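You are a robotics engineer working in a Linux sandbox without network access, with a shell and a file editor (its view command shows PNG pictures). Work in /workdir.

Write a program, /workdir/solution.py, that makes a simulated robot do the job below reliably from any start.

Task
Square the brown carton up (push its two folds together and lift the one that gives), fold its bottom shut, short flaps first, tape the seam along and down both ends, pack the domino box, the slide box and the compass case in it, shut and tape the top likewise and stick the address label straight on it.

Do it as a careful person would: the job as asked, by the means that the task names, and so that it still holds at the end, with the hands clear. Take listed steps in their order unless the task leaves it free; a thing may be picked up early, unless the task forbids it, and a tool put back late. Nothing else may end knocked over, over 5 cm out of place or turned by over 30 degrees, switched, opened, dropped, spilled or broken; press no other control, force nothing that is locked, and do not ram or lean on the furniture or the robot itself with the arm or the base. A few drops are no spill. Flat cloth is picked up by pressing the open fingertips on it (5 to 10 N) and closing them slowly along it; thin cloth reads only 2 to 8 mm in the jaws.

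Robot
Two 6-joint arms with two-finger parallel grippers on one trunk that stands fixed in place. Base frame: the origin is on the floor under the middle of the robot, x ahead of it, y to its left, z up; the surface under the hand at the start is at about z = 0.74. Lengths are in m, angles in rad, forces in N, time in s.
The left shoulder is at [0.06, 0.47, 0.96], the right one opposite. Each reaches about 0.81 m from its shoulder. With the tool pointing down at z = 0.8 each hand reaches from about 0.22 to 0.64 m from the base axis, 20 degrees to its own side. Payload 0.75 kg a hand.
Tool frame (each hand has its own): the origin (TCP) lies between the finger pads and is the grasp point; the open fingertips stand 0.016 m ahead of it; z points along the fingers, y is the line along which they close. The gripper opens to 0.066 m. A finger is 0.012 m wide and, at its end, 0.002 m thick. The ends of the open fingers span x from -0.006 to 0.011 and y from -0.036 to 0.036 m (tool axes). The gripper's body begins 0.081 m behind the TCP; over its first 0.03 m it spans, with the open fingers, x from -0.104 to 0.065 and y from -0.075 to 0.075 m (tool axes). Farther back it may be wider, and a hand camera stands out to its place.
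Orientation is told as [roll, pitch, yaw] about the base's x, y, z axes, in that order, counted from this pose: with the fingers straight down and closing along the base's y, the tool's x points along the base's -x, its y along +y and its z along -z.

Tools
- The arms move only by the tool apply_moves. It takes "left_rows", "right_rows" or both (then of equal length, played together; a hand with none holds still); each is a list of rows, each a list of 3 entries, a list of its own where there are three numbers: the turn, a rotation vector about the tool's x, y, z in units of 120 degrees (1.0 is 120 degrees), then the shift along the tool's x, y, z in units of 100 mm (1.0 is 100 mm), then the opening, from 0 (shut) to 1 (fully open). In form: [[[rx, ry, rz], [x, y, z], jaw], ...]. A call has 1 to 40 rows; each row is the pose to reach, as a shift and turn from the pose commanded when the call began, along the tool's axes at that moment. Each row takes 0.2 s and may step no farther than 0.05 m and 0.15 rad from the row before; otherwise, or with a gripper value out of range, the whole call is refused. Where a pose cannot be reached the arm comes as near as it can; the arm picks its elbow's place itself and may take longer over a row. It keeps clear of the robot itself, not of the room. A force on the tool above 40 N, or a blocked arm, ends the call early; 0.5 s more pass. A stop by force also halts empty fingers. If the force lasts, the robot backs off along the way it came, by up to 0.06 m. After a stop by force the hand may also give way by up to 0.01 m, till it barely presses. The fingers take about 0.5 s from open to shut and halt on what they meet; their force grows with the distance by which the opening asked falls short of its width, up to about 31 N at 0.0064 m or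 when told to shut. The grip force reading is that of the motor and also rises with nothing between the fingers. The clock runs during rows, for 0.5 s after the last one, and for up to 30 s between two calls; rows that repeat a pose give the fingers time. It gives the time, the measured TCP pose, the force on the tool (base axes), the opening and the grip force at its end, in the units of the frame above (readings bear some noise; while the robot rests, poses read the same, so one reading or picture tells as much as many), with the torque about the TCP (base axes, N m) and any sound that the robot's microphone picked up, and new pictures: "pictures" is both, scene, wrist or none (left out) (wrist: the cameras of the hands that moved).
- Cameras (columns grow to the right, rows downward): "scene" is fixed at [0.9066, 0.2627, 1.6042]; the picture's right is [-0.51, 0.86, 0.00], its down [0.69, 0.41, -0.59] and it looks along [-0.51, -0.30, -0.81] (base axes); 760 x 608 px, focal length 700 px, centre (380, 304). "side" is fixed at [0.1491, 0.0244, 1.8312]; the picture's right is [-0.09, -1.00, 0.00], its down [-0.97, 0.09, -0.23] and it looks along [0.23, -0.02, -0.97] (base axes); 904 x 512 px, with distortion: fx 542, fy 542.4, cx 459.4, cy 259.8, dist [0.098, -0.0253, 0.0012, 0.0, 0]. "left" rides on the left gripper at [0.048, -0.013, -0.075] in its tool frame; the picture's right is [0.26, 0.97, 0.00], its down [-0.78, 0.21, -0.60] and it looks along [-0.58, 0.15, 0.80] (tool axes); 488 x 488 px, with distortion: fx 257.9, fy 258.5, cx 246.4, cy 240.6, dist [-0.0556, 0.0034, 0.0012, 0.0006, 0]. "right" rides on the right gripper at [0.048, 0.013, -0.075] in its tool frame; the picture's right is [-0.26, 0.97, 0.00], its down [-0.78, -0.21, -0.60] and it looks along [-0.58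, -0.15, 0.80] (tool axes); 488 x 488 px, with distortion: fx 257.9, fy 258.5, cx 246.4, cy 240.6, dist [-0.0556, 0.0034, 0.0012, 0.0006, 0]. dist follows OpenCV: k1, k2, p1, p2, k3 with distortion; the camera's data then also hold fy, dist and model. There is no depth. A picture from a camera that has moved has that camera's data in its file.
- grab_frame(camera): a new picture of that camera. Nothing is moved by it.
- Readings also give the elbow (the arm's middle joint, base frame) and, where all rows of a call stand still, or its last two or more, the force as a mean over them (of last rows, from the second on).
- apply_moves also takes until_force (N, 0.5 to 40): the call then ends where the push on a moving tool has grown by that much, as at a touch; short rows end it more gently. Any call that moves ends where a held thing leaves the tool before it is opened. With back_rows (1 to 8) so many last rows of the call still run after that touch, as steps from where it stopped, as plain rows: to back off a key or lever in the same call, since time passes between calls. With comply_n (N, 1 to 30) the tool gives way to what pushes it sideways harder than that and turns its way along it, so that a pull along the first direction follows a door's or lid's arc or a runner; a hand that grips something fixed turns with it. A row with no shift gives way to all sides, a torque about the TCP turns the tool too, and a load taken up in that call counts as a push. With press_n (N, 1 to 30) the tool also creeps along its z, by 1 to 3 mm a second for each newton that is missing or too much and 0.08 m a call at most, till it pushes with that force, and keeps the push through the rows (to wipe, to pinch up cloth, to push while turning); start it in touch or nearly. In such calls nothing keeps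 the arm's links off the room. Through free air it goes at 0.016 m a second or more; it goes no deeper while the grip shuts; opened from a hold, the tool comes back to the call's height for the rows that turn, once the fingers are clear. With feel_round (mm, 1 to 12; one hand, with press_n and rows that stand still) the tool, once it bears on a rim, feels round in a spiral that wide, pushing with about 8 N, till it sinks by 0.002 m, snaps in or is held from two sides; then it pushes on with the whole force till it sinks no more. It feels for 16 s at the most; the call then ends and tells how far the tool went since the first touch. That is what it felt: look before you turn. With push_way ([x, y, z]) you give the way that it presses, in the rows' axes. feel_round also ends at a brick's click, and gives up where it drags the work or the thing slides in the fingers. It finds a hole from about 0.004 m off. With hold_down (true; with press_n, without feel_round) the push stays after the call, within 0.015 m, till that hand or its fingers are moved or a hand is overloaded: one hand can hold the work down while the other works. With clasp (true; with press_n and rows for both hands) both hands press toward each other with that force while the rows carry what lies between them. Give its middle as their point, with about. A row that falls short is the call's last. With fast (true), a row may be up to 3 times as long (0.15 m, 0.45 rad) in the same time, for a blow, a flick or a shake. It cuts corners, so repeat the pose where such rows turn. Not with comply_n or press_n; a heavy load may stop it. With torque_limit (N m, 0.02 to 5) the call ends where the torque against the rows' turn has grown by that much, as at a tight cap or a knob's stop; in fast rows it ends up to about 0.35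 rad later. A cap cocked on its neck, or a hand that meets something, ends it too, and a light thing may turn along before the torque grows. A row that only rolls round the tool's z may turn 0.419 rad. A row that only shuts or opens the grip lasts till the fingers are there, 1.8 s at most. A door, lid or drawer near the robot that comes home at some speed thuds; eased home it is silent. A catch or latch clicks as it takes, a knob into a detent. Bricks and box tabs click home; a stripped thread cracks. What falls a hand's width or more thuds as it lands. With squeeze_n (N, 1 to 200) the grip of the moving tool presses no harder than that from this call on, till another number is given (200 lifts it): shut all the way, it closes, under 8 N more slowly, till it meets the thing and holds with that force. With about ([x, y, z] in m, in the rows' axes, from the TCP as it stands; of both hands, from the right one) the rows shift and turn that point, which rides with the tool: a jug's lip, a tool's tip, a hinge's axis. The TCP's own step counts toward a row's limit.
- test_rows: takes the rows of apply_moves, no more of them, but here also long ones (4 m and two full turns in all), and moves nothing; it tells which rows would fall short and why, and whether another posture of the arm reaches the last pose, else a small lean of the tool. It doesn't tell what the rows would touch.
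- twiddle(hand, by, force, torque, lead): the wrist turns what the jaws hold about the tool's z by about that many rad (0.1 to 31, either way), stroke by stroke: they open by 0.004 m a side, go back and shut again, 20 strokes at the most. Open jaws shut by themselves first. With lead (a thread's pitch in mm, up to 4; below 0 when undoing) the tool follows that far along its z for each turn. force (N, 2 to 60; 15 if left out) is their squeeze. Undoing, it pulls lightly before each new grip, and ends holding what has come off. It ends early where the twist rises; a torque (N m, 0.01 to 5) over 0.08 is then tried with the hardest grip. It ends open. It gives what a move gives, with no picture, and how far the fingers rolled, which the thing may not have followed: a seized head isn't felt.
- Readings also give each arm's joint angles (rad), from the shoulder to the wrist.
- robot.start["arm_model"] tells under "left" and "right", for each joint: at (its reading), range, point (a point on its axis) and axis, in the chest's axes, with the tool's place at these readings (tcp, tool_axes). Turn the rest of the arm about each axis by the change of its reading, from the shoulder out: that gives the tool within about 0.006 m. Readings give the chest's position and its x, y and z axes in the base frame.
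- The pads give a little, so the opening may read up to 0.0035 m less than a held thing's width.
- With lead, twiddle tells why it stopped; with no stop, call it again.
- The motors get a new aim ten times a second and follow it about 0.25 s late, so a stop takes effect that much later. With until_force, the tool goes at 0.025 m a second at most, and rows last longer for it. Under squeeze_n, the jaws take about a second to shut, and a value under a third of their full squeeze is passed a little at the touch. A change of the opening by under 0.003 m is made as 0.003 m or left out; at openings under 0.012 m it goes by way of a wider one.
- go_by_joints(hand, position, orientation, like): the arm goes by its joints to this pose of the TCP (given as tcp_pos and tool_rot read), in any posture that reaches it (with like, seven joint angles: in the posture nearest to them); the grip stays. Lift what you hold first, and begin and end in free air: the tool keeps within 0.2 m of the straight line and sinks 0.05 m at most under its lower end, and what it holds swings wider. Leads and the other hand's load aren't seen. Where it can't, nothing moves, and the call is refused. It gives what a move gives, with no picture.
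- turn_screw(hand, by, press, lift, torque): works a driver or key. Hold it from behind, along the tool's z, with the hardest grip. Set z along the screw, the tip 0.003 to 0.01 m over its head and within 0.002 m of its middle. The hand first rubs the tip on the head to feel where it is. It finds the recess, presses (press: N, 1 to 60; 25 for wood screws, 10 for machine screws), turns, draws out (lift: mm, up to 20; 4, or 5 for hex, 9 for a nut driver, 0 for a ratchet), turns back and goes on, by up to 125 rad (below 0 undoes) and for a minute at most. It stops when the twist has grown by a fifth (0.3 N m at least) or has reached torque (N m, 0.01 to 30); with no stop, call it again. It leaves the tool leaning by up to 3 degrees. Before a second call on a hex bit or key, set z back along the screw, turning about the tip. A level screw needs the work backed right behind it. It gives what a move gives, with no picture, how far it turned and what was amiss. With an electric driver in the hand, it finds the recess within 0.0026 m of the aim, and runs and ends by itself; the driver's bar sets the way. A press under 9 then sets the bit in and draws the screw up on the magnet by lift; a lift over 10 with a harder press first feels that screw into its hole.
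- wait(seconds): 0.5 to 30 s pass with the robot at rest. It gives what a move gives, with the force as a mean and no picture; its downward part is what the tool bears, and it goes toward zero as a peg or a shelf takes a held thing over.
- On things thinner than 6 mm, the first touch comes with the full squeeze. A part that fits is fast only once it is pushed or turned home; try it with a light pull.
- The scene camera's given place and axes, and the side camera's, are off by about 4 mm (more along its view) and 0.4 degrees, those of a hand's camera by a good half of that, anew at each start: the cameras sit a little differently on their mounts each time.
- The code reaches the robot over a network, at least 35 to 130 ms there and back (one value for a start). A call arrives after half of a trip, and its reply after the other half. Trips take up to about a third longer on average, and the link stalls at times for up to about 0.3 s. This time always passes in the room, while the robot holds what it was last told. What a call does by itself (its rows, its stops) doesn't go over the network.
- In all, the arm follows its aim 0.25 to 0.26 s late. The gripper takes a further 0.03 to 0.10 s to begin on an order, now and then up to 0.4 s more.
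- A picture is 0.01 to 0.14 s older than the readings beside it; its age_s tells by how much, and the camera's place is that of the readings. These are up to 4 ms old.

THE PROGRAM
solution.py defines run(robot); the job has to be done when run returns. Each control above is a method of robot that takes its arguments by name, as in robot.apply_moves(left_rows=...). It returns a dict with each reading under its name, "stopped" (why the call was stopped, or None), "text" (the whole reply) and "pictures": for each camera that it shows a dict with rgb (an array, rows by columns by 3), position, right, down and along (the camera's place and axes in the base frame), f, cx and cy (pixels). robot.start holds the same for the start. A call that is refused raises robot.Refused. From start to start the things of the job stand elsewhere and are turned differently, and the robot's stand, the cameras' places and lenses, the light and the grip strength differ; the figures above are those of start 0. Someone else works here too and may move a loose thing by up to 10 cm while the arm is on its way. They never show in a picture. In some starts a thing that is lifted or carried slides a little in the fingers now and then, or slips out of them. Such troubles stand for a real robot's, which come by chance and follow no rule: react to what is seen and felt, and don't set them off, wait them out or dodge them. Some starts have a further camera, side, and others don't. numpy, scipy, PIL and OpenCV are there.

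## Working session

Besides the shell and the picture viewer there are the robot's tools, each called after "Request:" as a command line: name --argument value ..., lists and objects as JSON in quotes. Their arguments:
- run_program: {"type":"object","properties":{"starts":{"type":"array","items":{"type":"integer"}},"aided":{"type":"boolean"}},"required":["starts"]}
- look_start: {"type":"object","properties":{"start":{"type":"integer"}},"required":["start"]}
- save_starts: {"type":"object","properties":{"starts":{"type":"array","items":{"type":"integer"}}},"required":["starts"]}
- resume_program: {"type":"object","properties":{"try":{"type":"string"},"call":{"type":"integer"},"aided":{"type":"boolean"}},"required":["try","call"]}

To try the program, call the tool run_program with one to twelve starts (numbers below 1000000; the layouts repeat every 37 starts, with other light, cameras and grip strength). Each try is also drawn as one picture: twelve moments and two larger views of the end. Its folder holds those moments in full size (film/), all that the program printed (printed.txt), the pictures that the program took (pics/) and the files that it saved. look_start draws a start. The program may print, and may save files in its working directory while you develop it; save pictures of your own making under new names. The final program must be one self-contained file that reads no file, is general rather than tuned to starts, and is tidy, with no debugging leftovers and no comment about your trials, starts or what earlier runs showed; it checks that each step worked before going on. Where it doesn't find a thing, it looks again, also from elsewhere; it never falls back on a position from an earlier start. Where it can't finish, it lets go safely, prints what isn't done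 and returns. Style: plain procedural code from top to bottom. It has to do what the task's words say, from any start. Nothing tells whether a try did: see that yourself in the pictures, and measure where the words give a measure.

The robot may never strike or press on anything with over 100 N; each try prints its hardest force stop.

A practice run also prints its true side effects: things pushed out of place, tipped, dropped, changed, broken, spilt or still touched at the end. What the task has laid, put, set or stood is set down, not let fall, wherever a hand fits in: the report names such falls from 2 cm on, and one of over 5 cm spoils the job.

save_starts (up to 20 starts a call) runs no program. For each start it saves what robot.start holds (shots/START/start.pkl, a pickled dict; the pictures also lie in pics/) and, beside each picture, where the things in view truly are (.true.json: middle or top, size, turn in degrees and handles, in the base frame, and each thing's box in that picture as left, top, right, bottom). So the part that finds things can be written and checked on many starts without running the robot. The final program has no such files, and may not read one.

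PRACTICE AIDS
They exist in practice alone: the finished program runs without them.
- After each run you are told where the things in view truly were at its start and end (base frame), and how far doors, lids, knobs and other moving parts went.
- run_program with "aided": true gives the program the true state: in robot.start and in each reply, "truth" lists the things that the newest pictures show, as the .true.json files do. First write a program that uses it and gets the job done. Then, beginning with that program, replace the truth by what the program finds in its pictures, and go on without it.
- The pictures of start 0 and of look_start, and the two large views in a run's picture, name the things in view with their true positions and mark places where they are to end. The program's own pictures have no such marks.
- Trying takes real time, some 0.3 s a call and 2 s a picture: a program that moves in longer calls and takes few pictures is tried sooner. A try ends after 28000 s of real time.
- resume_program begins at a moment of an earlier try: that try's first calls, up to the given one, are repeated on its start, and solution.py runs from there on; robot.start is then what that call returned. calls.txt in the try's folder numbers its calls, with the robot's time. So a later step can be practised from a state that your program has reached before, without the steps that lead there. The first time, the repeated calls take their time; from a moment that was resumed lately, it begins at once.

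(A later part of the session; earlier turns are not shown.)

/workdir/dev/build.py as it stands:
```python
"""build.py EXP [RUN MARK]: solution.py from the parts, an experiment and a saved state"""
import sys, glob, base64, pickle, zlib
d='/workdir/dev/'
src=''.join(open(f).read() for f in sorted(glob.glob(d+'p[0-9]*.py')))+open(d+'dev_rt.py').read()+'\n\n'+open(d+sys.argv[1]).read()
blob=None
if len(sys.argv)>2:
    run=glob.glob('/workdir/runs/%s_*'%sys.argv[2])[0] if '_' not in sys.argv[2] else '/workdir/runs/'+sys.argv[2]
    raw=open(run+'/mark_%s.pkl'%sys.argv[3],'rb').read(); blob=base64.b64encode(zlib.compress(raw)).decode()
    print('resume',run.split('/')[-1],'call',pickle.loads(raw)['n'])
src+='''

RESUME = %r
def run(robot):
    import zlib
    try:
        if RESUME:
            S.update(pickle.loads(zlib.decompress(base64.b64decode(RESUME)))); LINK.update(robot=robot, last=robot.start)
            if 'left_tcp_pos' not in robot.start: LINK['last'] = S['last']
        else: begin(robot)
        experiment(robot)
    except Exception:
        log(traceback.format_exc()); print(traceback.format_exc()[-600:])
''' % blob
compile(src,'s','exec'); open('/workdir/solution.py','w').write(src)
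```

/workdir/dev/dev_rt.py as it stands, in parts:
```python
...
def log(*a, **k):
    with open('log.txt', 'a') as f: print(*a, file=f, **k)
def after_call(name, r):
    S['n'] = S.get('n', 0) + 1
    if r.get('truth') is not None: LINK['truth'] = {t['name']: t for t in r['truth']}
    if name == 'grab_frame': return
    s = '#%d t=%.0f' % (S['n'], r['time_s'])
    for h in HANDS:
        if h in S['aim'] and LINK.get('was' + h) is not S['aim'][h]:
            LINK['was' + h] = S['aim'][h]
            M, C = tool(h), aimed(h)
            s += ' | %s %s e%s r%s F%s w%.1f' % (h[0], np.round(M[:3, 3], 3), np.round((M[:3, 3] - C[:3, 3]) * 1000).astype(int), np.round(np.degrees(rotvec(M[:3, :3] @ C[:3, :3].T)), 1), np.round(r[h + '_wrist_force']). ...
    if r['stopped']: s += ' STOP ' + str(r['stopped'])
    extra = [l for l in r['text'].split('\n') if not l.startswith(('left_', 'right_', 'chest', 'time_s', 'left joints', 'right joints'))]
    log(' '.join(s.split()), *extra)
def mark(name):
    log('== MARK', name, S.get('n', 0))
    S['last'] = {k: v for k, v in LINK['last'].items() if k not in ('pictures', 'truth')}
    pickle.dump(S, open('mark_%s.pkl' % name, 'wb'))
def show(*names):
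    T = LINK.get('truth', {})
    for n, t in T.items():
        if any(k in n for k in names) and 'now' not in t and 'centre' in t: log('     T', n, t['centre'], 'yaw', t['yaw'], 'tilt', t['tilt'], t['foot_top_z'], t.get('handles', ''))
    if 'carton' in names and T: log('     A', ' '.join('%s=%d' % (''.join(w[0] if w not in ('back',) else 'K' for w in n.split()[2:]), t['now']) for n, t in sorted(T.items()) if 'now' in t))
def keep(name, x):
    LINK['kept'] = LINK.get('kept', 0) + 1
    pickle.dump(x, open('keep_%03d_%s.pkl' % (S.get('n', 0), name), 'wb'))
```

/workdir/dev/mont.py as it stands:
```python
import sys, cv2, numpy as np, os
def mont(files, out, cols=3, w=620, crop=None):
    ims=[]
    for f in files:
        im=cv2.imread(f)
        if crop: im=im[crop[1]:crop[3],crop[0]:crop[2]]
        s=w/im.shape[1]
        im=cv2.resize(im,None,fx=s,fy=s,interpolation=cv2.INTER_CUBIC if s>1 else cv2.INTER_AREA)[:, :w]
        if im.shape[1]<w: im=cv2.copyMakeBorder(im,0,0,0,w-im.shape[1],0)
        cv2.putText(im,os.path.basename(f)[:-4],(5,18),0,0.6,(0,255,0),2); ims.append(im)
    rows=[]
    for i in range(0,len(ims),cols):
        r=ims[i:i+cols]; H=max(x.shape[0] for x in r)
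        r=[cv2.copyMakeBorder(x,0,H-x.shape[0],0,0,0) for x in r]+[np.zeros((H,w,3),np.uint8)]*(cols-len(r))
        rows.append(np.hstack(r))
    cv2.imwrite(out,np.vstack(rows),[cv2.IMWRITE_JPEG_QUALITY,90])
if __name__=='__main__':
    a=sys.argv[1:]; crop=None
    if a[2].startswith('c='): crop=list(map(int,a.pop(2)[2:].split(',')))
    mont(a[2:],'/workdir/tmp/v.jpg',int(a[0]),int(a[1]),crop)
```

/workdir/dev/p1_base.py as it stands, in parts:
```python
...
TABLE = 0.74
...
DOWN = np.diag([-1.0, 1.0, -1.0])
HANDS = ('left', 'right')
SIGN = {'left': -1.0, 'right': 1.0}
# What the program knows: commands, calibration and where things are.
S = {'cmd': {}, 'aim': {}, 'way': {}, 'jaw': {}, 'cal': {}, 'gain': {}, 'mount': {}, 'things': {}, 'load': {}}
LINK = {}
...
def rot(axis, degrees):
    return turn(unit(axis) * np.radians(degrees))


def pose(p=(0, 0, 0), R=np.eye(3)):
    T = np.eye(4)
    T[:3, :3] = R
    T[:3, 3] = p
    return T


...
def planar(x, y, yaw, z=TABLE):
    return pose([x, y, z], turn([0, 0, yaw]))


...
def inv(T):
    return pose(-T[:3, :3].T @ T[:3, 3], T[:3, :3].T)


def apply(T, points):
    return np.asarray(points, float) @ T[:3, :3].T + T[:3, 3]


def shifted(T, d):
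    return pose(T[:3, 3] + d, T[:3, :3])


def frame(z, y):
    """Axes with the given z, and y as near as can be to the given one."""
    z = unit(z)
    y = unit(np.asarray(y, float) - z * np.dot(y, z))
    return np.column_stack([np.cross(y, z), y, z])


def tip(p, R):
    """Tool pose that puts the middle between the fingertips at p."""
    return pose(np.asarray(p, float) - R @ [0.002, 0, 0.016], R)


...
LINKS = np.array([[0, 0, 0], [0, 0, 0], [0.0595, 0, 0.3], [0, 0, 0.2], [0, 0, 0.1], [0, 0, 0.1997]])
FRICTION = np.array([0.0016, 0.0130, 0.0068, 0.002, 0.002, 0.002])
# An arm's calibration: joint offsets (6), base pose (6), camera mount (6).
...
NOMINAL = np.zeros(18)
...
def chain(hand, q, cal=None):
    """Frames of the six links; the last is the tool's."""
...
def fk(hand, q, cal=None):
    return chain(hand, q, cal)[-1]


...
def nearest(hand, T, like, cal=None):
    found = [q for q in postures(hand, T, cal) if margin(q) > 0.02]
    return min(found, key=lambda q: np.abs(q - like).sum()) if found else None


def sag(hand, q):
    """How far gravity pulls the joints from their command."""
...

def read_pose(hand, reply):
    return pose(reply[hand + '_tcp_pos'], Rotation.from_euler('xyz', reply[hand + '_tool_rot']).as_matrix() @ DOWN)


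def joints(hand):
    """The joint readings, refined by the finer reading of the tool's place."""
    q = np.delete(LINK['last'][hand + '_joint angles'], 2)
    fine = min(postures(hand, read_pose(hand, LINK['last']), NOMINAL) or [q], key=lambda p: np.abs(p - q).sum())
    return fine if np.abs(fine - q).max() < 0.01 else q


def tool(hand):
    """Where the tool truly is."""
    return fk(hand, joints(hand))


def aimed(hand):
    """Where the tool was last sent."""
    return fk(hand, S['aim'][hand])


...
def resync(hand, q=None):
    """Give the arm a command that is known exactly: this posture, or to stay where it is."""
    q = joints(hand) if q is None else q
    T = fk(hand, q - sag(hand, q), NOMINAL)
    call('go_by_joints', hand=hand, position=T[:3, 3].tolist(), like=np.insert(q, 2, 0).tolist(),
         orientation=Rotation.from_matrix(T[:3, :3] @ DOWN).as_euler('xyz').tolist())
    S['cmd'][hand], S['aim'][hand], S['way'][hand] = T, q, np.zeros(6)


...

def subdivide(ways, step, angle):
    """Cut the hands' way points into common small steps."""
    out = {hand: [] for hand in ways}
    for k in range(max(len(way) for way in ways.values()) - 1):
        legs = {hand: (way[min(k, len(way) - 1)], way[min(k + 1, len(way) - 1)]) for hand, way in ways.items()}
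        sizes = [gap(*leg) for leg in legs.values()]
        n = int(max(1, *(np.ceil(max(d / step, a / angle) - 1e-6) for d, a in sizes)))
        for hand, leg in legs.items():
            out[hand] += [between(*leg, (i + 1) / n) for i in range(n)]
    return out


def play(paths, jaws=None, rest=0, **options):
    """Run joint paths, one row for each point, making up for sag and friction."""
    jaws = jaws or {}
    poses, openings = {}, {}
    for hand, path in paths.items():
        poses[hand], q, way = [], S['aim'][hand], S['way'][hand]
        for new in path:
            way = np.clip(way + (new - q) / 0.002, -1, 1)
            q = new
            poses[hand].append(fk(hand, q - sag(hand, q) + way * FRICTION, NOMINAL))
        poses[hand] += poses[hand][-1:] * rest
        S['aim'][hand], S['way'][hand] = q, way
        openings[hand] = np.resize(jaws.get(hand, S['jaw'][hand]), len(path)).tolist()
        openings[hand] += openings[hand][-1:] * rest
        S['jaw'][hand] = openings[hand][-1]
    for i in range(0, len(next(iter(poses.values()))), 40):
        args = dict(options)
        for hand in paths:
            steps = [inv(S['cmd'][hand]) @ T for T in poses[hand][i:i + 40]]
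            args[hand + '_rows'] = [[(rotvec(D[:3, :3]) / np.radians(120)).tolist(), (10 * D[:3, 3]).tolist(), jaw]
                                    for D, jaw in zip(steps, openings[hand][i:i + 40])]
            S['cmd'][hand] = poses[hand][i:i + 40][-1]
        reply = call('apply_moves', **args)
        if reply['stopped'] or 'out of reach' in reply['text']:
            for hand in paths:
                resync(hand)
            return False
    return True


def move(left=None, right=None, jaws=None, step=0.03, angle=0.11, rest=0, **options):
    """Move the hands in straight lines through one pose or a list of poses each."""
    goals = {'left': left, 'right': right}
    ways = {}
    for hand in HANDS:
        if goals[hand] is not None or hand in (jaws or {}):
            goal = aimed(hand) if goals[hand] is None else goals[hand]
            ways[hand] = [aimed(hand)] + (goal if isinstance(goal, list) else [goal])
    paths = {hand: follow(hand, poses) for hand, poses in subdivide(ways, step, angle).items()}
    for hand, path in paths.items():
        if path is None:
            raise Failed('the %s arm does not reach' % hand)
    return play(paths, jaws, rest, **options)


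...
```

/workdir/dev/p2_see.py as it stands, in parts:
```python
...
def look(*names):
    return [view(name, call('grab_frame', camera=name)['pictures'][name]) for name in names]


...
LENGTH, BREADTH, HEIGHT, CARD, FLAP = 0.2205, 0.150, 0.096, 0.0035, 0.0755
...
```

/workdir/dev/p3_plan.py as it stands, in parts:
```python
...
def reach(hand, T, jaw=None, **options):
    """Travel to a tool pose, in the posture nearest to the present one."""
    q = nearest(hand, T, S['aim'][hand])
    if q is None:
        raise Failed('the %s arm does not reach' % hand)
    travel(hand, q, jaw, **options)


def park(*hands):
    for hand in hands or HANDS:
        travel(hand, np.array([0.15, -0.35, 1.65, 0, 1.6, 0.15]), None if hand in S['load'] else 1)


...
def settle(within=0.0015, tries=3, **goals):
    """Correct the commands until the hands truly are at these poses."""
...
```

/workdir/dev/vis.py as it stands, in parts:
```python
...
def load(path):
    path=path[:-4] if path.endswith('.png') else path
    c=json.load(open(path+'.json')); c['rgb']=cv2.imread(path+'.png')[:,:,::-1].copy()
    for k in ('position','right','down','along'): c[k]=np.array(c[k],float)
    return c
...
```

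```bash
cd /workdir; cut -c1-170 runs/010_start9/log.txt; ls runs/010_start9/pics runs/010_start9/film | tr '\n' ' '; python3 dev/mont.py 3 560 $(ls runs/010_start9/pics/*.png | tail -10 | head -6)
```

```text
#55 t=97 | l [0.445 0.191 0.857] e[-2 1 1] r[0.1 0.2 0.2] F[-3 3 0] w59.1 | r [ 0.344 -0.427 1.151] e[0 1 3] r[ 0. -0.7 -0. ] F[1 1 1] w65.9
#56 t=101 | r [ 0.445 -0.21 0.858] e[ 0 -1 2] r[-0.3 0.1 0. ] F[-3 -2 0] w59.1
#57 t=102 | l [0.444 0.19 0.777] e[-3 0 1] r[-0.1 0.1 -0.4] F[1 0 1] w59.1 | r [ 0.445 -0.209 0.778] e[-1 0 2] r[0.1 0. 0.4] F[2 0 1] w59.1
#58 t=103 | l [0.448 0.19 0.776] e[-2 0 1] r[ 0.1 0. -0.1] F[-4 2 1] w59.1 | r [ 0.444 -0.209 0.776] e[-2 0 2] r[0. 0.1 0.3] F[-2 -2 2] w59.1
#59 t=104 | l [0.447 0.19 0.757] e[1 1 3] r[ 0.2 -0.1 -0. ] F[0 0 9] w59.1 | r [ 0.445 -0.209 0.76 ] e[0 0 0] r[0. 0. 0.2] F[0 0 2] w59.1
#62 t=105 | l [0.447 0.19 0.757] e[1 1 3] r[ 0.2 -0.1 -0. ] F[ 0 1 10] w59.1
== MARK down 62
#63 t=107 | r [ 0.45 -0.19 0.759] e[ 4 -12 -1] r[-0.7 -0.1 -0.1] F[-5 -9 4] w59.3
     T brown carton [0.452, 0.076, 0.742] yaw -90.0 tilt 0 [0.74, 0.744] 
#65 t=109 | l [0.447 0.191 0.757] e[1 1 3] r[ 0.1 -0.1 0.2] F[-1 0 11] w59.3 | r [ 0.449 -0.19 0.773] e[ 4 -13 -5] r[-1.1 0.4 -0.1] F[ 3 -3 -3] w59.1
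     T brown carton [0.452, 0.076, 0.746] yaw -90.0 tilt 2 [0.74, 0.752] 
#67 t=111 | l [0.447 0.191 0.757] e[1 1 3] r[ 0.1 -0.1 0.8] F[ 0 2 10] w59.3 | r [ 0.453 -0.189 0.798] e[ 7 -17 -6] r[-1.5 -0. 0.1] F[ 3 -5 -2] w59.1
     T brown carton [0.453, 0.077, 0.754] yaw -89.0 tilt 6 [0.74, 0.767] 
#69 t=114 | l [0.449 0.194 0.757] e[2 4 3] r[0. 0.2 2.1] F[-3 4 13] w59.1 | r [ 0.463 -0.179 0.842] e[ 17 -32 -5] r[-1.9 -0.8 -0.5] F[ -1 -15 1] w59.1
     T brown carton [0.457, 0.082, 0.768] yaw -88.0 tilt 14 [0.74, 0.795] 
#71 t=117 | l [0.454 0.207 0.758] e[ 7 14 4] r[0.5 0.3 2.8] F[0 5 4] w58.7 | r [ 0.479 -0.161 0.878] e[ 33 -52 -2] r[-2.5 -2.4 -1.5] F[ -6 -26 9] w59.3
     T brown carton [0.465, 0.094, 0.779] yaw -86.0 tilt 19 [0.741, 0.818] 
#73 t=119 | l [0.453 0.207 0.76 ] e[6 7 9] r[16.2 -2.3 -2. ] F[-3 1 6] w59.1 | r [ 0.493 -0.168 0.883] e[ 47 -134 -18] r[-2.7 -2.8 -2.7] F[3 2 0] w59.1 STOP stopped in ro
#74 t=119 stops so far: 1
#75 t=120 | l [0.453 0.207 0.76 ] e[0 0 0] r[ 0.2 -0. -0. ] F[2 0 0] w59.1 stops so far: 1
     T brown carton [0.471, 0.083, 0.742] yaw -85.0 tilt 0 [0.74, 0.743] 
#77 t=121 | l [0.453 0.207 0.76 ] e[0 0 0] r[ 0.2 -0. -0. ] F[ 1 0 -1] w59.1 | r [ 0.491 -0.166 0.883] e[0 0 0] r[-0. 0. 0.1] F[1 0 0] w59.1 stops so far: 1
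== MARK up 77
#78 t=124 | r [ 0.492 -0.247 0.88 ] e[ 1 -1 -2] r[-0.1 0.3 0.1] F[ 5 2 -2] w59.1 stops so far: 1
     T brown carton [0.471, 0.083, 0.742] yaw -85.0 tilt 0 [0.74, 0.743] 
#80 t=134 stops so far: 1
     T brown carton [0.471, 0.083, 0.742] yaw -85.0 tilt 0 [0.74, 0.743] 
runs/010_start9/film: 00_0s.png 01_15s.png 02_39s.png 03_50s.png 04_64s.png 05_79s.png 06_97s.png 07_109s.png 08_111s.png 09_117s.png 10_134s.png 11_134s.png  runs/010_start9/pics: 076_left.json 076_left.png 077_right.json 077_right.png 080_right.json 080_right.png 083_scene.json 083_scene.png 085_scene.json 085_scene.png 087_scene.json 087_scene.png 089_scene.json 089_scene.png 093_scene.json 093_scene.png 096_scene.json 096_scene.png 099_scene.json 099_scene.png 
```

View /workdir/tmp/v.jpg

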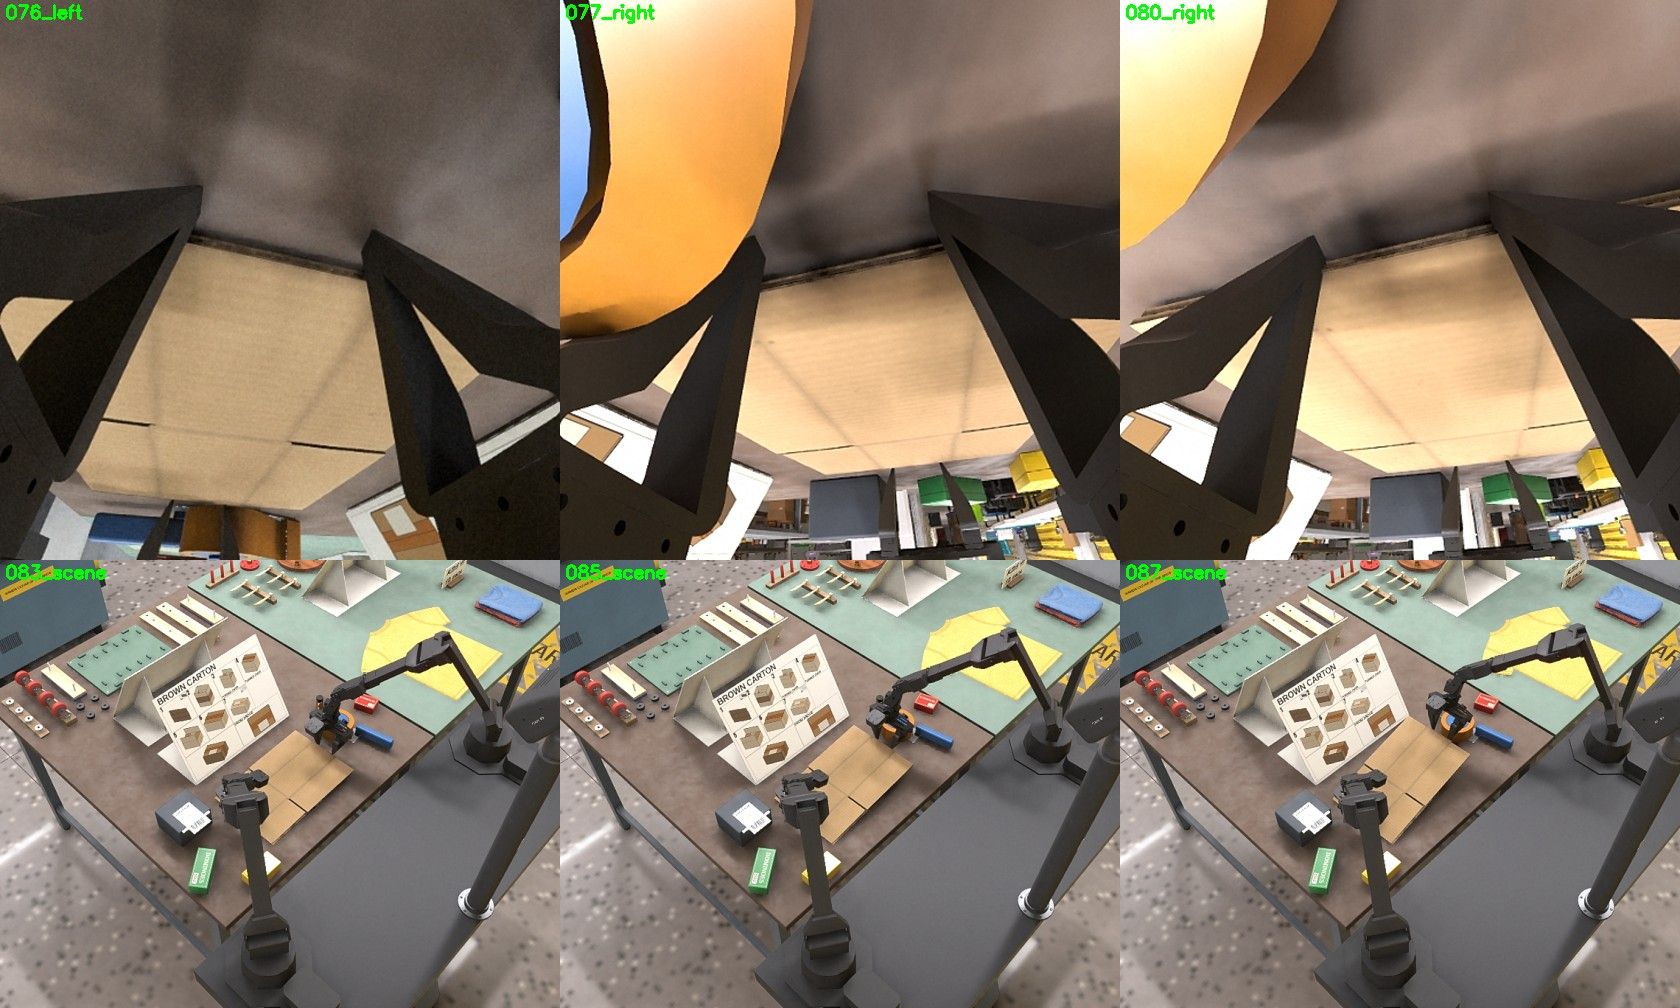

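```bash
cd /workdir/dev; python3 - <<'EOF'
s=open('dev_rt.py').read()
i=s.index('def show('); j=s.index('def keep(')
s=s[:i]+'''def show(*names):
    T = LINK.get('truth', {})
    for n, t in T.items():
        if any(k in n for k in names) and 'now' not in t and 'centre' in t: log('     T', n, t['centre'], 'yaw', t['yaw'], 'tilt', t['tilt'], t['foot_top_z'], t.get('handles', ''),
            ' '.join('%s=%.0f' % (''.join(w[0] if w not in ('back',) else 'K' for w in n.split()[2:]), t['now']) for n, t in sorted(T.items()) if 'now' in t) if n == 'brown carton' else '')
def peek(*names, cam='side'):
    v = look(cam); show('carton', *names); return v[0]
'''+s[j:]
s=s.replace("    extra = [l for l in r['text'].split('\\n') if not l.startswith(('left_',","    extra = [l for l in r['text'].split('\\n') if not l.startswith(('stops so far', 'left_',")
s=s.replace("    log(' '.join(s.split()), *extra)","    if not LINK.get('quiet') or r['stopped'] or extra: log(' '.join(s.split()), *extra)")
open('dev_rt.py','w').write(s)
EOF
cat > x2.py <<'EOF'
def lean(F, side, deg, housing_in=True):
    """closing axis along the fold; the hand leans outward (to the side) by deg"""
    z=-Z*np.cos(np.radians(deg))-side*F[:3,0]*np.sin(np.radians(deg))
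    R=frame(z,F[:3,1])
    if (R[:,0]@F[:3,0]*side>0)!=housing_in: R=R@rot(Z,180)
    return R
def experiment(robot):
    F=planar(*S['flat'])
    half=(LENGTH+BREADTH)/2
    L=lambda x,z,d: tip(apply(F,[x,0,z]),lean(F,-1,d)); Rr=lambda x,z,d: tip(apply(F,[x,0,z]),lean(F,1,d))
    for dl,dr,zr in ((22,19,0.004),(22,23,0.0065),(18,17,0.004),(26,21,0.005)):
        log('TRIAL',dl,dr,zr); LINK['quiet']=True
        move(L(-half-0.012,0.012,dl),Rr(half+0.016,0.016,dr),step=0.01); settle(left=L(-half-0.012,0.012,dl),right=Rr(half+0.016,0.016,dr))
        move(L(-half-0.012,-0.001,dl),Rr(half+0.016,zr,dr),step=0.006); settle(right=Rr(half+0.016,zr,dr)); LINK['quiet']=False
        for pre,z in ((0.02,0),(0.04,0.002),(0.04,0.012),(0.06,0.016)):
            move(right=Rr(half-pre,zr+z,dr),step=0.005); peek()
            if LINK['truth'].get('brown carton left wall',{'now':0})['now']>8: mark('gave'); return
        move(right=[Rr(half-0.02,zr,dr),Rr(half+0.016,zr,dr)],step=0.008)
EOF
python3 build.py x2.py 010 down
```

```text
resume 010_start9 call 62
```

Request:
resume_program --try "010_start9" --call 62 --aided true

```text
start 9: the program ran to its end; ended at 157 s after 51 calls; force stops 0; side effects: lot carton left is still touched; picture: runs/011_start9/film.png
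truly, at the start (base frame, m): brown carton middle [0.45, 0.067, 0.742], turned -90.0 degrees; domino box middle [0.402, 0.382, 0.758], turned 126.0 degrees; brown carton inside top [0.408, 0.067, 0.818], turned -90.0 degrees; slide box middle [0.284, 0.271, 0.758], turned -89.0 degrees; compass case middle [0.492, -0.448, 0.755], turned -164.0 degrees; address label middle [0.526, 0.308, 0.815], turned -90.0 degrees; brown carton back bottom flap middle [0.364, -0.082, 0.751], turned to 0.0 degrees (shut 90.0, open 0.0); label feeder middle [0.561, 0.307, 0.777], turned -90.0 degrees; brown carton back wall middle [0.45, -0.082, 0.751], turned to 178.0 degrees (shut 90.0, open 0.0); brown carton front bottom flap middle [0.364, 0.067, 0.742], turned to 0.0 degrees (shut 90.0, open 0.0); brown carton back top flap middle [0.536, -0.082, 0.751], turned to 0.0 degrees (shut 90.0, open 0.0); brown carton left bottom flap middle [0.368, 0.103, 0.748], turned to 0.0 degrees (shut 90.0, open 0.0); blue tape gun middle [0.454, -0.304, 0.769], turned 10.0 degrees; brown carton left wall middle [0.45, 0.103, 0.748], turned to 2.0 degrees (shut 90.0, open 0.0); brown carton front top flap middle [0.536, 0.067, 0.742], turned to 0.0 degrees (shut 90.0, open 0.0); brown carton left top flap middle [0.532, 0.103, 0.748], turned to 0.0 degrees (shut 90.0, open 0.0)
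truly, at the end (base frame, m): brown carton middle [0.461, 0.082, 0.742], turned -92.0 degrees; domino box middle [0.402, 0.382, 0.758], turned 126.0 degrees; brown carton inside top [0.419, 0.084, 0.818], turned -92.0 degrees; slide box middle [0.284, 0.271, 0.758], turned -89.0 degrees; compass case middle [0.492, -0.448, 0.755], turned -164.0 degrees; address label middle [0.526, 0.308, 0.815], turned -90.0 degrees; brown carton left wall middle [0.463, 0.117, 0.748], turned to 2.0 degrees (shut 90.0, open 0.0); blue tape gun middle [0.453, -0.317, 0.769], turned 4.0 degrees; brown carton right wall middle [0.453, -0.103, 0.744], turned to 2.0 degrees (shut 90.0, open 0.0); brown carton left bottom flap middle [0.38, 0.121, 0.748], turned to 0.0 degrees (shut 90.0, open 0.0); brown carton left top flap middle [0.545, 0.114, 0.748], turned to 0.0 degrees (shut 90.0, open 0.0); brown carton front bottom flap middle [0.375, 0.086, 0.742], turned to 0.0 degrees (shut 90.0, open 0.0); brown carton back wall middle [0.455, -0.068, 0.751], turned to 178.0 degrees (shut 90.0, open 0.0); brown carton front top flap middle [0.547, 0.078, 0.742], turned to 0.0 degrees (shut 90.0, open 0.0); label feeder middle [0.561, 0.308, 0.777], turned -90.0 degrees; brown carton back bottom flap middle [0.368, -0.064, 0.751], turned to 0.0 degrees (shut 90.0, open 0.0)
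truly, parts that move: brown carton back bottom flap turns from 90 (shut) to 0 (open) degrees: 0 at the start, 0 to 0 on the way, 0 at the end; brown carton back wall turns from 90 (shut) to 0 (open) degrees: 178 at the start, 178 to 178 on the way, 178 at the end; brown carton front bottom flap turns from 90 (shut) to 0 (open) degrees: 0 at the start, 0 to 0 on the way, 0 at the end; brown carton back top flap turns from 90 (shut) to 0 (open) degrees: 0 at the start, 0 to 0 on the way, 0 at the end; brown carton left bottom flap turns from 90 (shut) to 0 (open) degrees: 0 at the start, 0 to 0 on the way, 0 at the end; brown carton left wall turns from 90 (shut) to 0 (open) degrees: 2 at the start, 2 to 2.1 on the way, 2 at the end; brown carton front top flap turns from 90 (shut) to 0 (open) degrees: 0 at the start, 0 to 0 on the way, 0 at the end; brown carton left top flap turns from 90 (shut) to 0 (open) degrees: 0 at the start, 0 to 0 on the way, 0 at the end
```

```bash
cd /workdir; cut -c1-200 runs/011_start9/log.txt
```

```text
TRIAL 22 19 0.004
#69 t=113 | r [ 0.453 -0.192 0.758] e[ 8 -17 -2] r[-0.7 -0.4 -0.2] F[-5 -9 2] w59.1
     T brown carton [0.452, 0.076, 0.742] yaw -89.0 tilt 0 [0.74, 0.744]  Ktf=0 Kw=178 ftf=0 lbf=0 ltf=0 lw=2 rbf=-0 rtf=-0 rw=2
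#71 t=115 | r [ 0.461 -0.189 0.757] e[ 16 -34 -4] r[-1.5 -0.4 -0.1] F[ -6 -17 4] w59.5
     T brown carton [0.455, 0.079, 0.742] yaw -88.0 tilt 0 [0.74, 0.744]  Ktf=0 Kw=178 ftf=0 lbf=0 ltf=0 lw=2 rbf=-0 rtf=-0 rw=2
#73 t=116 | r [ 0.461 -0.189 0.762] e[ 16 -34 -10] r[-1.5 0.1 -0.6] F[ 0 -12 -3] w59.1
     T brown carton [0.455, 0.079, 0.743] yaw -88.0 tilt 1 [0.74, 0.746]  Ktf=0 Kw=178 ftf=0 lbf=0 ltf=0 lw=2 rbf=-0 rtf=-0 rw=2
#75 t=118 | r [ 0.47 -0.185 0.768] e[ 24 -49 -8] r[-2.4 -0.3 -0.3] F[ -8 -21 1] w59.5
     T brown carton [0.46, 0.083, 0.745] yaw -87.0 tilt 1 [0.74, 0.749]  Ktf=0 Kw=178 ftf=0 lbf=0 ltf=0 lw=2 rbf=-0 rtf=-0 rw=2
#77 t=120 | r [ 0.445 -0.211 0.758] e[ 0 0 -2] r[0.2 0. 0.4] F[ 4 2 -3] w59.1
TRIAL 22 23 0.0065
#80 t=125 | r [ 0.452 -0.192 0.76 ] e[ 6 -15 -2] r[-0.7 -0.5 0.2] F[-3 -9 1] w59.1
     T brown carton [0.451, 0.078, 0.742] yaw -90.0 tilt 0 [0.74, 0.744]  Ktf=0 Kw=178 ftf=0 lbf=0 ltf=0 lw=2 rbf=-0 rtf=-0 rw=2
#82 t=126 | r [ 0.46 -0.187 0.758] e[ 15 -31 -6] r[-1.1 -0.6 -0.7] F[ -3 -13 0] w58.9
     T brown carton [0.454, 0.081, 0.742] yaw -90.0 tilt 0 [0.74, 0.744]  Ktf=0 Kw=178 ftf=0 lbf=0 ltf=0 lw=2 rbf=-0 rtf=-0 rw=2
#84 t=127 | r [ 0.459 -0.187 0.766] e[ 14 -31 -8] r[-1.3 -0. -0.7] F[ 0 -11 -3] w58.9
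     T brown carton [0.453, 0.081, 0.744] yaw -90.0 tilt 1 [0.74, 0.749]  Ktf=0 Kw=178 ftf=0 lbf=0 ltf=0 lw=2 rbf=-0 rtf=-0 rw=2
#86 t=129 | r [ 0.47 -0.183 0.772] e[ 25 -47 -6] r[-1.7 -1. -1.1] F[ -4 -20 2] w59.1
     T brown carton [0.459, 0.085, 0.746] yaw -89.0 tilt 2 [0.74, 0.752]  Ktf=0 Kw=178 ftf=0 lbf=0 ltf=0 lw=2 rbf=-0 rtf=-0 rw=2
#88 t=132 | r [ 0.445 -0.211 0.762] e[-1 2 0] r[ 0.2 -0.1 0.5] F[ 5 3 -2] w59.1
TRIAL 18 17 0.004
#92 t=137 | r [ 0.452 -0.19 0.758] e[ 7 -15 -2] r[-0.5 0.2 -1.2] F[-4 -7 1] w59.1
     T brown carton [0.455, 0.078, 0.742] yaw -91.0 tilt 0 [0.74, 0.744]  Ktf=0 Kw=178 fbf=0 lbf=0 ltf=0 lw=2 rbf=-0 rtf=-0 rw=2
#94 t=138 | r [ 0.463 -0.187 0.758] e[ 17 -32 -4] r[-1.4 -0.4 -0.5] F[ -4 -15 2] w59.1
     T brown carton [0.46, 0.081, 0.742] yaw -90.0 tilt 0 [0.74, 0.744]  Ktf=0 Kw=178 fbf=0 lbf=0 ltf=0 lw=2 rbf=-0 rtf=-0 rw=2
#96 t=140 | r [ 0.462 -0.186 0.765] e[ 17 -31 -7] r[-1.2 -0.3 -0.5] F[ 2 -10 -4] w59.1
     T brown carton [0.46, 0.081, 0.744] yaw -90.0 tilt 1 [0.74, 0.748]  Ktf=0 Kw=178 fbf=0 lbf=0 ltf=0 lw=2 rbf=-0 rtf=-0 rw=2
#98 t=141 | r [ 0.472 -0.181 0.77 ] e[ 27 -46 -6] r[-1.8 -0.9 -0.9] F[ -4 -19 2] w58.9
     T brown carton [0.466, 0.087, 0.745] yaw -89.0 tilt 2 [0.74, 0.75]  Ktf=0 Kw=178 fbf=0 lbf=0 ltf=0 lw=2 rbf=-0 rtf=-0 rw=2
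#100 t=144 | r [ 0.445 -0.211 0.759] e[ 0 0 -1] r[-0.1 0.2 0.2] F[ 4 2 -2] w59.1
TRIAL 26 21 0.005
#105 t=150 | r [ 0.451 -0.189 0.759] e[ 6 -14 -2] r[-0.4 0.1 -1.2] F[-4 -6 1] w59.1
     T brown carton [0.459, 0.079, 0.742] yaw -91.0 tilt 0 [0.74, 0.745]  Ktf=0 Kw=178 fbf=0 lbf=0 ltf=0 lw=2 rbf=-0 rtf=-0 rw=2
#107 t=152 | r [ 0.461 -0.186 0.758] e[ 16 -31 -5] r[-1.2 -0.7 -0.9] F[ -4 -13 1] w59.1
     T brown carton [0.464, 0.082, 0.742] yaw -90.0 tilt 0 [0.74, 0.744]  Ktf=0 Kw=178 fbf=0 lbf=0 ltf=0 lw=2 rbf=-0 rtf=-0 rw=2
#109 t=152 | r [ 0.46 -0.186 0.764] e[ 14 -30 -8] r[-1.3 -0. -0.6] F[ 1 -11 -4] w58.9
     T brown carton [0.464, 0.082, 0.744] yaw -90.0 tilt 1 [0.74, 0.748]  Ktf=0 Kw=178 fbf=0 lbf=0 ltf=0 lw=2 rbf=-0 rtf=-0 rw=2
#111 t=154 | r [ 0.47 -0.182 0.769] e[ 25 -47 -7] r[-2. -1. -0.1] F[ -4 -22 1] w58.9
     T brown carton [0.468, 0.085, 0.745] yaw -89.0 tilt 2 [0.74, 0.751]  Kbf=0 Kw=178 fbf=0 lbf=0 ltf=0 lw=2 rbf=-0 rtf=-0 rw=2
#113 t=157 | r [ 0.445 -0.211 0.759] e[ 0 1 -1] r[ 0. -0.1 0.1] F[ 4 3 -3] w59.1
```

```bash
cd /workdir/dev; cat > t6.py <<'EOF'
exec(open('/workdir/dev/off.py').read())
S['cal']={h:NOMINAL for h in HANDS}
A=[];B=[]
for s in (9,27):
  for (h,pic,q,M,C,F,tq) in pickle.load(open(f'/workdir/runs/008_start{s}/calib.pkl','rb')):
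    qc=nearest(h,C,q); qm=nearest(h,M,q)
    if qc is None or qm is None: continue
    Fr=chain(h,qm); p=Fr[5][:3,3]
    ax=[Fr[j][:3,1] if j in (1,2,4) else SIGN[h]*Fr[j][:3,2] for j in range(6)]
    tau=[a@(np.cross(p-T[:3,3],F)+tq) for a,T in zip(ax,Fr)]
    A.append(qm-qc-sag(h,qm)); B.append(tau)
A=np.array(A);B=np.array(B)
for j in range(6):
    k=np.polyfit(A[:,j],B[:,j],1); print(j,k,np.std(B[:,j]-np.polyval(k,A[:,j])),A[:,j].std(),B[:,j].std())
EOF
python3 t6.py; python3 /workdir/dev/mont.py 2 800 c=200,180,560,460 ../runs/011_start9/film/10*.png 2>/dev/null; ls ../runs/011_start9/film
```

```text
0 [-21.4753  -0.0569] 0.4012147175059458 0.002245938953927569 0.4041034508164671
1 [-1.4368  0.2686] 0.32779703103535845 0.01375764267223622 0.32839245933519673
2 [135.1184   0.1522] 0.5912796885715533 0.007245795944401097 1.1437359914630119
3 [ 2.6595 -0.0077] 0.11837476662809986 0.007018983730954036 0.1198375846468117
4 [-99.3264   0.1144] 0.7487124648918891 0.0040834918481345555 0.8515165411818819
5 [ 0.1971 -0.001 ] 0.026076928794443625 0.006097182769189035 0.026104603157994868
00_93s.png
01_101s.png
02_107s.png
03_107s.png
04_113s.png
05_120s.png
06_127s.png
07_135s.png
08_144s.png
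09_144s.png
10_153s.png
11_157s.png
```

```bash
cd /workdir/dev; python3 - <<'EOF'
s=open('dev_rt.py').read()
s=s.replace("            M, C = tool(h), aimed(h)\n","            M, C = tool(h), aimed(h)\n            LINK.setdefault('raw', []).append((h, joints(h), S['cmd'][h], r[h + '_wrist_force'], r[h + '_ft_torque'], S['aim'][h]))\n")
open('dev_rt.py','w').write(s)
s=open('build.py').read()
s=s.replace("[-600:])\n","[-600:])\n    pickle.dump(LINK.get('raw'), open('raw.pkl', 'wb'))\n")
open('build.py','w').write(s)
EOF
cat > x3.py <<'EOF'
def experiment(robot):
    del S['things']['unknown']
    for h,p in (('left',[0.33,0.19]),('right',[0.29,-0.2])):
        for R in (DOWN,rot(Z,60*SIGN[h])@DOWN):
            T=tip([*p,TABLE-0.012],R)
            reach(h,shifted(T,0.1*Z),0.2); move(**{h:T},step=0.01)
            for d in ([.02,0,0],[-.02,0,-.005],[0,.02,0],[0,-.02,-.005],[0,0,-.01]):
                move(**{h:shifted(T,d)},step=0.01,rest=1)
            move(**{h:T@pose(R=rot(Z,5))},rest=1); move(**{h:T@pose(R=rot(Z,-5))},rest=1)
            move(**{h:shifted(T,0.1*Z)})
        park(h)
EOF
python3 build.py x3.py 009 cal
```

```text
resume 009_start9 call 54
```

Request:
resume_program --try "009_start9" --call 54

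```text
start 9: the program ran to its end; ended at 189 s after 69 calls; force stops 27, the hardest at 61 N; side effects: none; picture: runs/012_start9/film.png
truly, at the start (base frame, m): brown carton middle [0.45, 0.067, 0.742], turned -90.0 degrees; domino box middle [0.402, 0.382, 0.758], turned 126.0 degrees; brown carton inside top [0.408, 0.067, 0.818], turned -90.0 degrees; slide box middle [0.284, 0.271, 0.758], turned -89.0 degrees; compass case middle [0.492, -0.448, 0.755], turned -164.0 degrees; address label middle [0.526, 0.308, 0.815], turned -90.0 degrees; brown carton back bottom flap middle [0.364, -0.082, 0.751], turned to 0.0 degrees (shut 90.0, open 0.0); label feeder middle [0.561, 0.307, 0.777], turned -90.0 degrees; brown carton back wall middle [0.45, -0.082, 0.751], turned to 178.0 degrees (shut 90.0, open 0.0); brown carton front bottom flap middle [0.364, 0.067, 0.742], turned to 0.0 degrees (shut 90.0, open 0.0); brown carton back top flap middle [0.536, -0.082, 0.751], turned to 0.0 degrees (shut 90.0, open 0.0); brown carton left bottom flap middle [0.368, 0.103, 0.748], turned to 0.0 degrees (shut 90.0, open 0.0); blue tape gun middle [0.454, -0.304, 0.769], turned 10.0 degrees; brown carton left wall middle [0.45, 0.103, 0.748], turned to 2.0 degrees (shut 90.0, open 0.0); brown carton front top flap middle [0.536, 0.067, 0.742], turned to 0.0 degrees (shut 90.0, open 0.0); brown carton left top flap middle [0.532, 0.103, 0.748], turned to 0.0 degrees (shut 90.0, open 0.0)
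truly, at the end (base frame, m): brown carton middle [0.45, 0.066, 0.742], turned -90.0 degrees; domino box middle [0.402, 0.382, 0.758], turned 126.0 degrees; brown carton inside top [0.408, 0.066, 0.818], turned -90.0 degrees; slide box middle [0.284, 0.271, 0.758], turned -89.0 degrees; compass case middle [0.492, -0.448, 0.755], turned -164.0 degrees; address label middle [0.526, 0.308, 0.815], turned -90.0 degrees; blue tape gun middle [0.454, -0.304, 0.769], turned 10.0 degrees; label feeder middle [0.561, 0.307, 0.777], turned -90.0 degrees
truly, parts that move: brown carton back bottom flap turns from 90 (shut) to 0 (open) degrees: 0 at the start, 0 to 0 on the way, 0 at the end; brown carton back wall turns from 90 (shut) to 0 (open) degrees: 178 at the start, 178 to 178 on the way, 178 at the end; brown carton front bottom flap turns from 90 (shut) to 0 (open) degrees: 0 at the start, 0 to 0 on the way, 0 at the end; brown carton back top flap turns from 90 (shut) to 0 (open) degrees: 0 at the start, 0 to 0 on the way, 0 at the end; brown carton left bottom flap turns from 90 (shut) to 0 (open) degrees: 0 at the start, 0 to 0.1 on the way, 0.1 at the end; brown carton left wall turns from 90 (shut) to 0 (open) degrees: 2 at the start, 2 to 2 on the way, 2 at the end; brown carton front top flap turns from 90 (shut) to 0 (open) degrees: 0 at the start, 0 to 0 on the way, 0 at the end; brown carton left top flap turns from 90 (shut) to 0 (open) degrees: 0 at the start, 0 to 0 on the way, 0 at the end
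```

```bash
cd /workdir/dev; sed -n 2,9p ../runs/012_start9/log.txt | cut -c1-120; cat > t6.py <<'EOF'
exec(open('/workdir/dev/off.py').read())
S['cal']={h:NOMINAL for h in HANDS}
A=[];B=[]
for (h,qm,C,F,tq,aim) in pickle.load(open('/workdir/runs/012_start9/raw.pkl','rb')):
    qc=nearest(h,C,qm)
    Fr=chain(h,qm); p=Fr[5][:3,3]
    ax=[Fr[j][:3,1] if j in (1,2,4) else SIGN[h]*Fr[j][:3,2] for j in range(6)]
    tau=[a@(np.cross(p-T[:3,3],F)+tq) for a,T in zip(ax,Fr)]
    A.append(qm-qc-sag(h,qm)); B.append(tau)
A=np.array(A);B=np.array(B)
for j in range(6):
    k=np.polyfit(A[:,j],B[:,j],1); print(j,k,np.std(B[:,j]-np.polyval(k,A[:,j])),A[:,j].std(),B[:,j].std())
EOF
python3 t6.py
```

```text
#56 t=100 | l [0.331 0.191 0.757] e[-1 1 13] r[ 0.4 0.1 -0.6] F[ 0 -2 -1] w12.2 STOP stopped in row 10 (left hand): the 
#57 t=101
#58 t=103 | l [0.333 0.19 0.757] e[-19 0 13] r[ 1. 1. -1.9] F[0 0 4] w13.3 STOP stopped in row 4 (left hand): the force 
#59 t=104
#60 t=106 | l [0.332 0.19 0.757] e[20 0 18] r[-1.5 -1.7 -0.1] F[-2 2 3] w13.7 STOP stopped in row 4 (left hand): the for
#61 t=106
#62 t=108 | l [0.332 0.19 0.757] e[ 0 -20 13] r[-2.1 -1.6 -0.5] F[-2 -8 28] w12.7
#63 t=109 | l [0.333 0.187 0.757] e[ 1 17 18] r[-0. -0. -0.5] F[-1 0 7] w14.3 STOP stopped in row 4 (left hand): the for
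0 [6.725  0.2265] 0.5619560805783935 0.023056440063147974 0.5829552945486411
1 [25.0642 -0.9161] 3.274736148564549 0.030548258157236247 3.3630558914190103
2 [ 0.3608 -0.4251] 1.4495886430469247 0.028754893417188336 1.449625771923352
3 [7.9956 0.0714] 0.2112562874283465 0.00520586209122806 0.21531781995929145
4 [3.242  0.2495] 0.7371239801426234 0.018460261099325338 0.7395495842381499
5 [1.1932 0.0065] 0.048829517549140465 0.021918604273238922 0.05539264301981582
```

```bash
cd /workdir/dev; cat > t6.py <<'EOF'
exec(open('/workdir/dev/off.py').read())
S['cal']={h:NOMINAL for h in HANDS}
A=[];B=[]
lines=[l for l in open('/workdir/runs/012_start9/log.txt') if '|' in l]
flags=[('STOP' in l) for l in lines for _ in range(l.count('|'))]
raw=pickle.load(open('/workdir/runs/012_start9/raw.pkl','rb')); print(len(flags),len(raw))
for (h,qm,C,F,tq,aim),st in zip(raw,flags):
    if st: continue
    qc=nearest(h,C,qm)
    Fr=chain(h,qm); p=Fr[5][:3,3]
    ax=[Fr[j][:3,1] if j in (1,2,4) else SIGN[h]*Fr[j][:3,2] for j in range(6)]
    tau=[a@(np.cross(p-T[:3,3],F)+tq) for a,T in zip(ax,Fr)]
    A.append(qm-qc-sag(h,qm)); B.append(tau)
    if abs(F[2])>8: print(h,np.round(F),A[-1]*1000,np.round(tau,2))
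A=np.array(A);B=np.array(B)
for j in range(6):
    k=np.polyfit(A[:,j],B[:,j],1); print(j,k,np.std(B[:,j]-np.polyval(k,A[:,j])),A[:,j].std(),B[:,j].std())
EOF
python3 t6.py; grep STOP ../runs/012_start9/log.txt | head -2
```

```text
43 43
left [-2. -8. 28.] [ 34.3845 -37.2001 -27.0997   7.9186   0.9504  18.3387] [  2.7  -11.4   -6.85   0.88  -0.8    0.14]
left [-7.  6. 38.] [  4.6193 -43.4568  -9.9322   1.8113  24.0113 -17.3086] [  0.26 -12.5   -2.61  -0.07   2.44  -0.12]
left [-5. -3. 33.] [ 34.5915 -41.8469 -16.912    5.0949   2.6795  19.5035] [  2.11 -12.08  -5.36   0.79   0.36   0.12]
right [-10.  -9.  33.] [ 10.9261 -46.0265   9.5196   5.0211  11.033  -26.2973] [ 0.78 -8.82  0.65  0.1   3.01 -0.15]
right [-12.  -7.  32.] [ 15.6329 -43.7463   4.5652   2.4717  17.2508  26.0891] [ 1.38 -8.55  0.69  0.71  3.03  0.19]
0 [69.8006 -0.0212] 0.24379989755217005 0.011666890460810547 0.8500675146900096
1 [203.1042  -1.2452] 1.8797842646734715 0.02376252683727885 5.179425913053078
2 [171.0415  -0.559 ] 1.144668070462294 0.011015539551656916 2.204575235324293
3 [33.0658  0.0917] 0.29378876956290517 0.003512485355125755 0.3159130255527479
4 [113.6239   0.1336] 0.6859744420412063 0.008260173556197885 1.162515810307641
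5 [5.7064 0.0147] 0.03572790139574247 0.013085126389913626 0.08277595885057137
#56 t=100 | l [0.331 0.191 0.757] e[-1 1 13] r[ 0.4 0.1 -0.6] F[ 0 -2 -1] w12.2 STOP stopped in row 10 (left hand): the force on the tool passed its limit at 44 N (the readings are from after the stop); the commanded pose is now the measured one stopped in row 10 (left hand): the force on the tool passed its limit at 44 N (the readings are from after the stop); the commanded pose is now the measured one
#58 t=103 | l [0.333 0.19 0.757] e[-19 0 13] r[ 1. 1. -1.9] F[0 0 4] w13.3 STOP stopped in row 4 (left hand): the force on the tool passed its limit at 53 N (the readings are from after the stop); the commanded pose is now the measured one stopped in row 4 (left hand): the force on the tool passed its limit at 53 N (the readings are from after the stop); the commanded pose is now the measured one
```

```bash
cd /workdir/dev; python3 - <<'EOF'
s=open('p1_base.py').read()
s=s.replace("FRICTION = np.array","STIFFNESS = np.array([70, 270, 240, 80, 120, 6.0])\nFRICTION = np.array")
s=s.replace('''def read_pose(hand, reply):''','''def lead(hand, q, force):
    """How far the command has to lie ahead of the joints for the fingertips to push with this force."""
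    F = chain(hand, q)
    point = apply(F[5], [0, 0, 0.016])
    axes = [T[:3, 1] if j in (1, 2, 4) else SIGN[hand] * T[:3, 2] for j, T in enumerate(F)]
    return np.array([axis @ np.cross(point - T[:3, 3], force) for axis, T in zip(axes, F)]) / STIFFNESS


def read_pose(hand, reply):''')
s=s.replace('''def play(paths, jaws=None, rest=0, **options):
    """Run joint paths, one row for each point, making up for sag and friction."""
    jaws = jaws or {}
''','''def play(paths, jaws=None, rest=0, forces=None, **options):
    """Run joint paths, one row for each point, making up for sag and friction and adding the forces to push with."""
    jaws, forces = jaws or {}, forces or {}
''')
s=s.replace('''        for new in path:
            way = np.clip(way + (new - q) / 0.002, -1, 1)
            q = new
            poses[hand].append(fk(hand, q - sag(hand, q) + way * FRICTION, NOMINAL))
''','''        before = S['force'][hand]
        S['force'][hand] = np.asarray(forces.get(hand, before), float)
        for k, new in enumerate(path):
            way = np.clip(way + (new - q) / 0.002, -1, 1)
            q = new
            force = before + (S['force'][hand] - before) * (k + 1) / len(path)
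            poses[hand].append(fk(hand, q - sag(hand, q) + way * FRICTION + lead(hand, q, force), NOMINAL))
''')
s=s.replace("S['cmd'][hand], S['aim'][hand], S['way'][hand] = T, q, np.zeros(6)","S['cmd'][hand], S['aim'][hand], S['way'][hand], S['force'][hand] = T, q, np.zeros(6), np.zeros(3)")
s=s.replace("'way': {}, ","'way': {}, 'force': {}, ")
s=s.replace('''def move(left=None, right=None, jaws=None, step=0.03, angle=0.11, rest=0, **options):''','''def move(left=None, right=None, jaws=None, step=0.03, angle=0.11, rest=0, forces=None, rows=1, **options):''')
s=s.replace("if goals[hand] is not None or hand in (jaws or {}):","if goals[hand] is not None or hand in (jaws or {}) or hand in (forces or {}):")
s=s.replace("subdivide(ways, step, angle).items()","subdivide(ways, step, angle, rows).items()").replace("def subdivide(ways, step, angle):","def subdivide(ways, step, angle, rows=1):").replace("n = int(max(1, *(np.ceil","n = int(max(rows, *(np.ceil")
s=s.replace("return play(paths, jaws, rest, **options)","return play(paths, jaws, rest, forces, **options)")
open('p1_base.py','w').write(s)
s=open('build.py').read()
s=s.replace("LINK.update(robot=robot, last=robot.start)\n","LINK.update(robot=robot, last=robot.start)\n            for h in HANDS: S['force'].setdefault(h, np.zeros(3))\n")
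open('build.py','w').write(s)
s=open('dev_rt.py').read()
s=s.replace("if r['stopped']: s += ' STOP ' + str(r['stopped'])","if r['stopped']: s += ' STOP ' + str(r['stopped'])[:110]").replace("('stops so far', ","('stops so far', 'stopped in', ")
open('dev_rt.py','w').write(s)
EOF
cat > x2.py <<'EOF'
def experiment(robot):
    F=planar(*S['flat']); del S['things']['unknown']; u=F[:3,0]
    half=(LENGTH+BREADTH)/2
    def P(side,x,z,deg):
        R=frame(-Z*np.cos(np.radians(deg))-side*u*np.sin(np.radians(deg)),-u)
        return pose(apply(F,[side*(half+x),0,z])-R@[0.002,-side*0.033,0.016],R)
    reach('left',P(-1,0.008,0.1,14),1); reach('right',P(1,0.008,0.1,9),1)
    for zl,zr in ((0.003,0.008),(0.0015,0.0065),(0.004,0.009)):
        log('TRIAL',zl,zr); LINK['quiet']=True
        move(P(-1,0.008,0.02,14),P(1,0.008,0.025,9),step=0.02)
        move(P(-1,0.008,zl,14),P(1,0.008,zr,9),step=0.006); settle(0.0007,left=P(-1,0.008,zl,14),right=P(1,0.008,zr,9)); LINK['quiet']=False
        def tips(): log('    tips',[np.round(apply(inv(F)@tool(h),[0.002,-SIGN[h]*0.033,0.016])*1000,1) for h in HANDS])
        for f,z in ((3,0),(12,0),(12,0.008),(22,0.012),(30,0.016)):
            move(P(-1,0,zl,14),P(1,0,zr+z,9),step=0.004,rows=5,forces={'left':f*u,'right':-f*u}); tips(); peek()
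            if f==3 and zl==0.003: look('left','right')
            if LINK['truth'].get('brown carton left wall',{'now':0})['now']>6: mark('gave'); return
        move(P(-1,0,zl,14),P(1,0,zr,9),rows=6,forces={'left':0*u,'right':0*u})
EOF
python3 build.py x2.py 009 cal
```

```text
resume 009_start9 call 54
```

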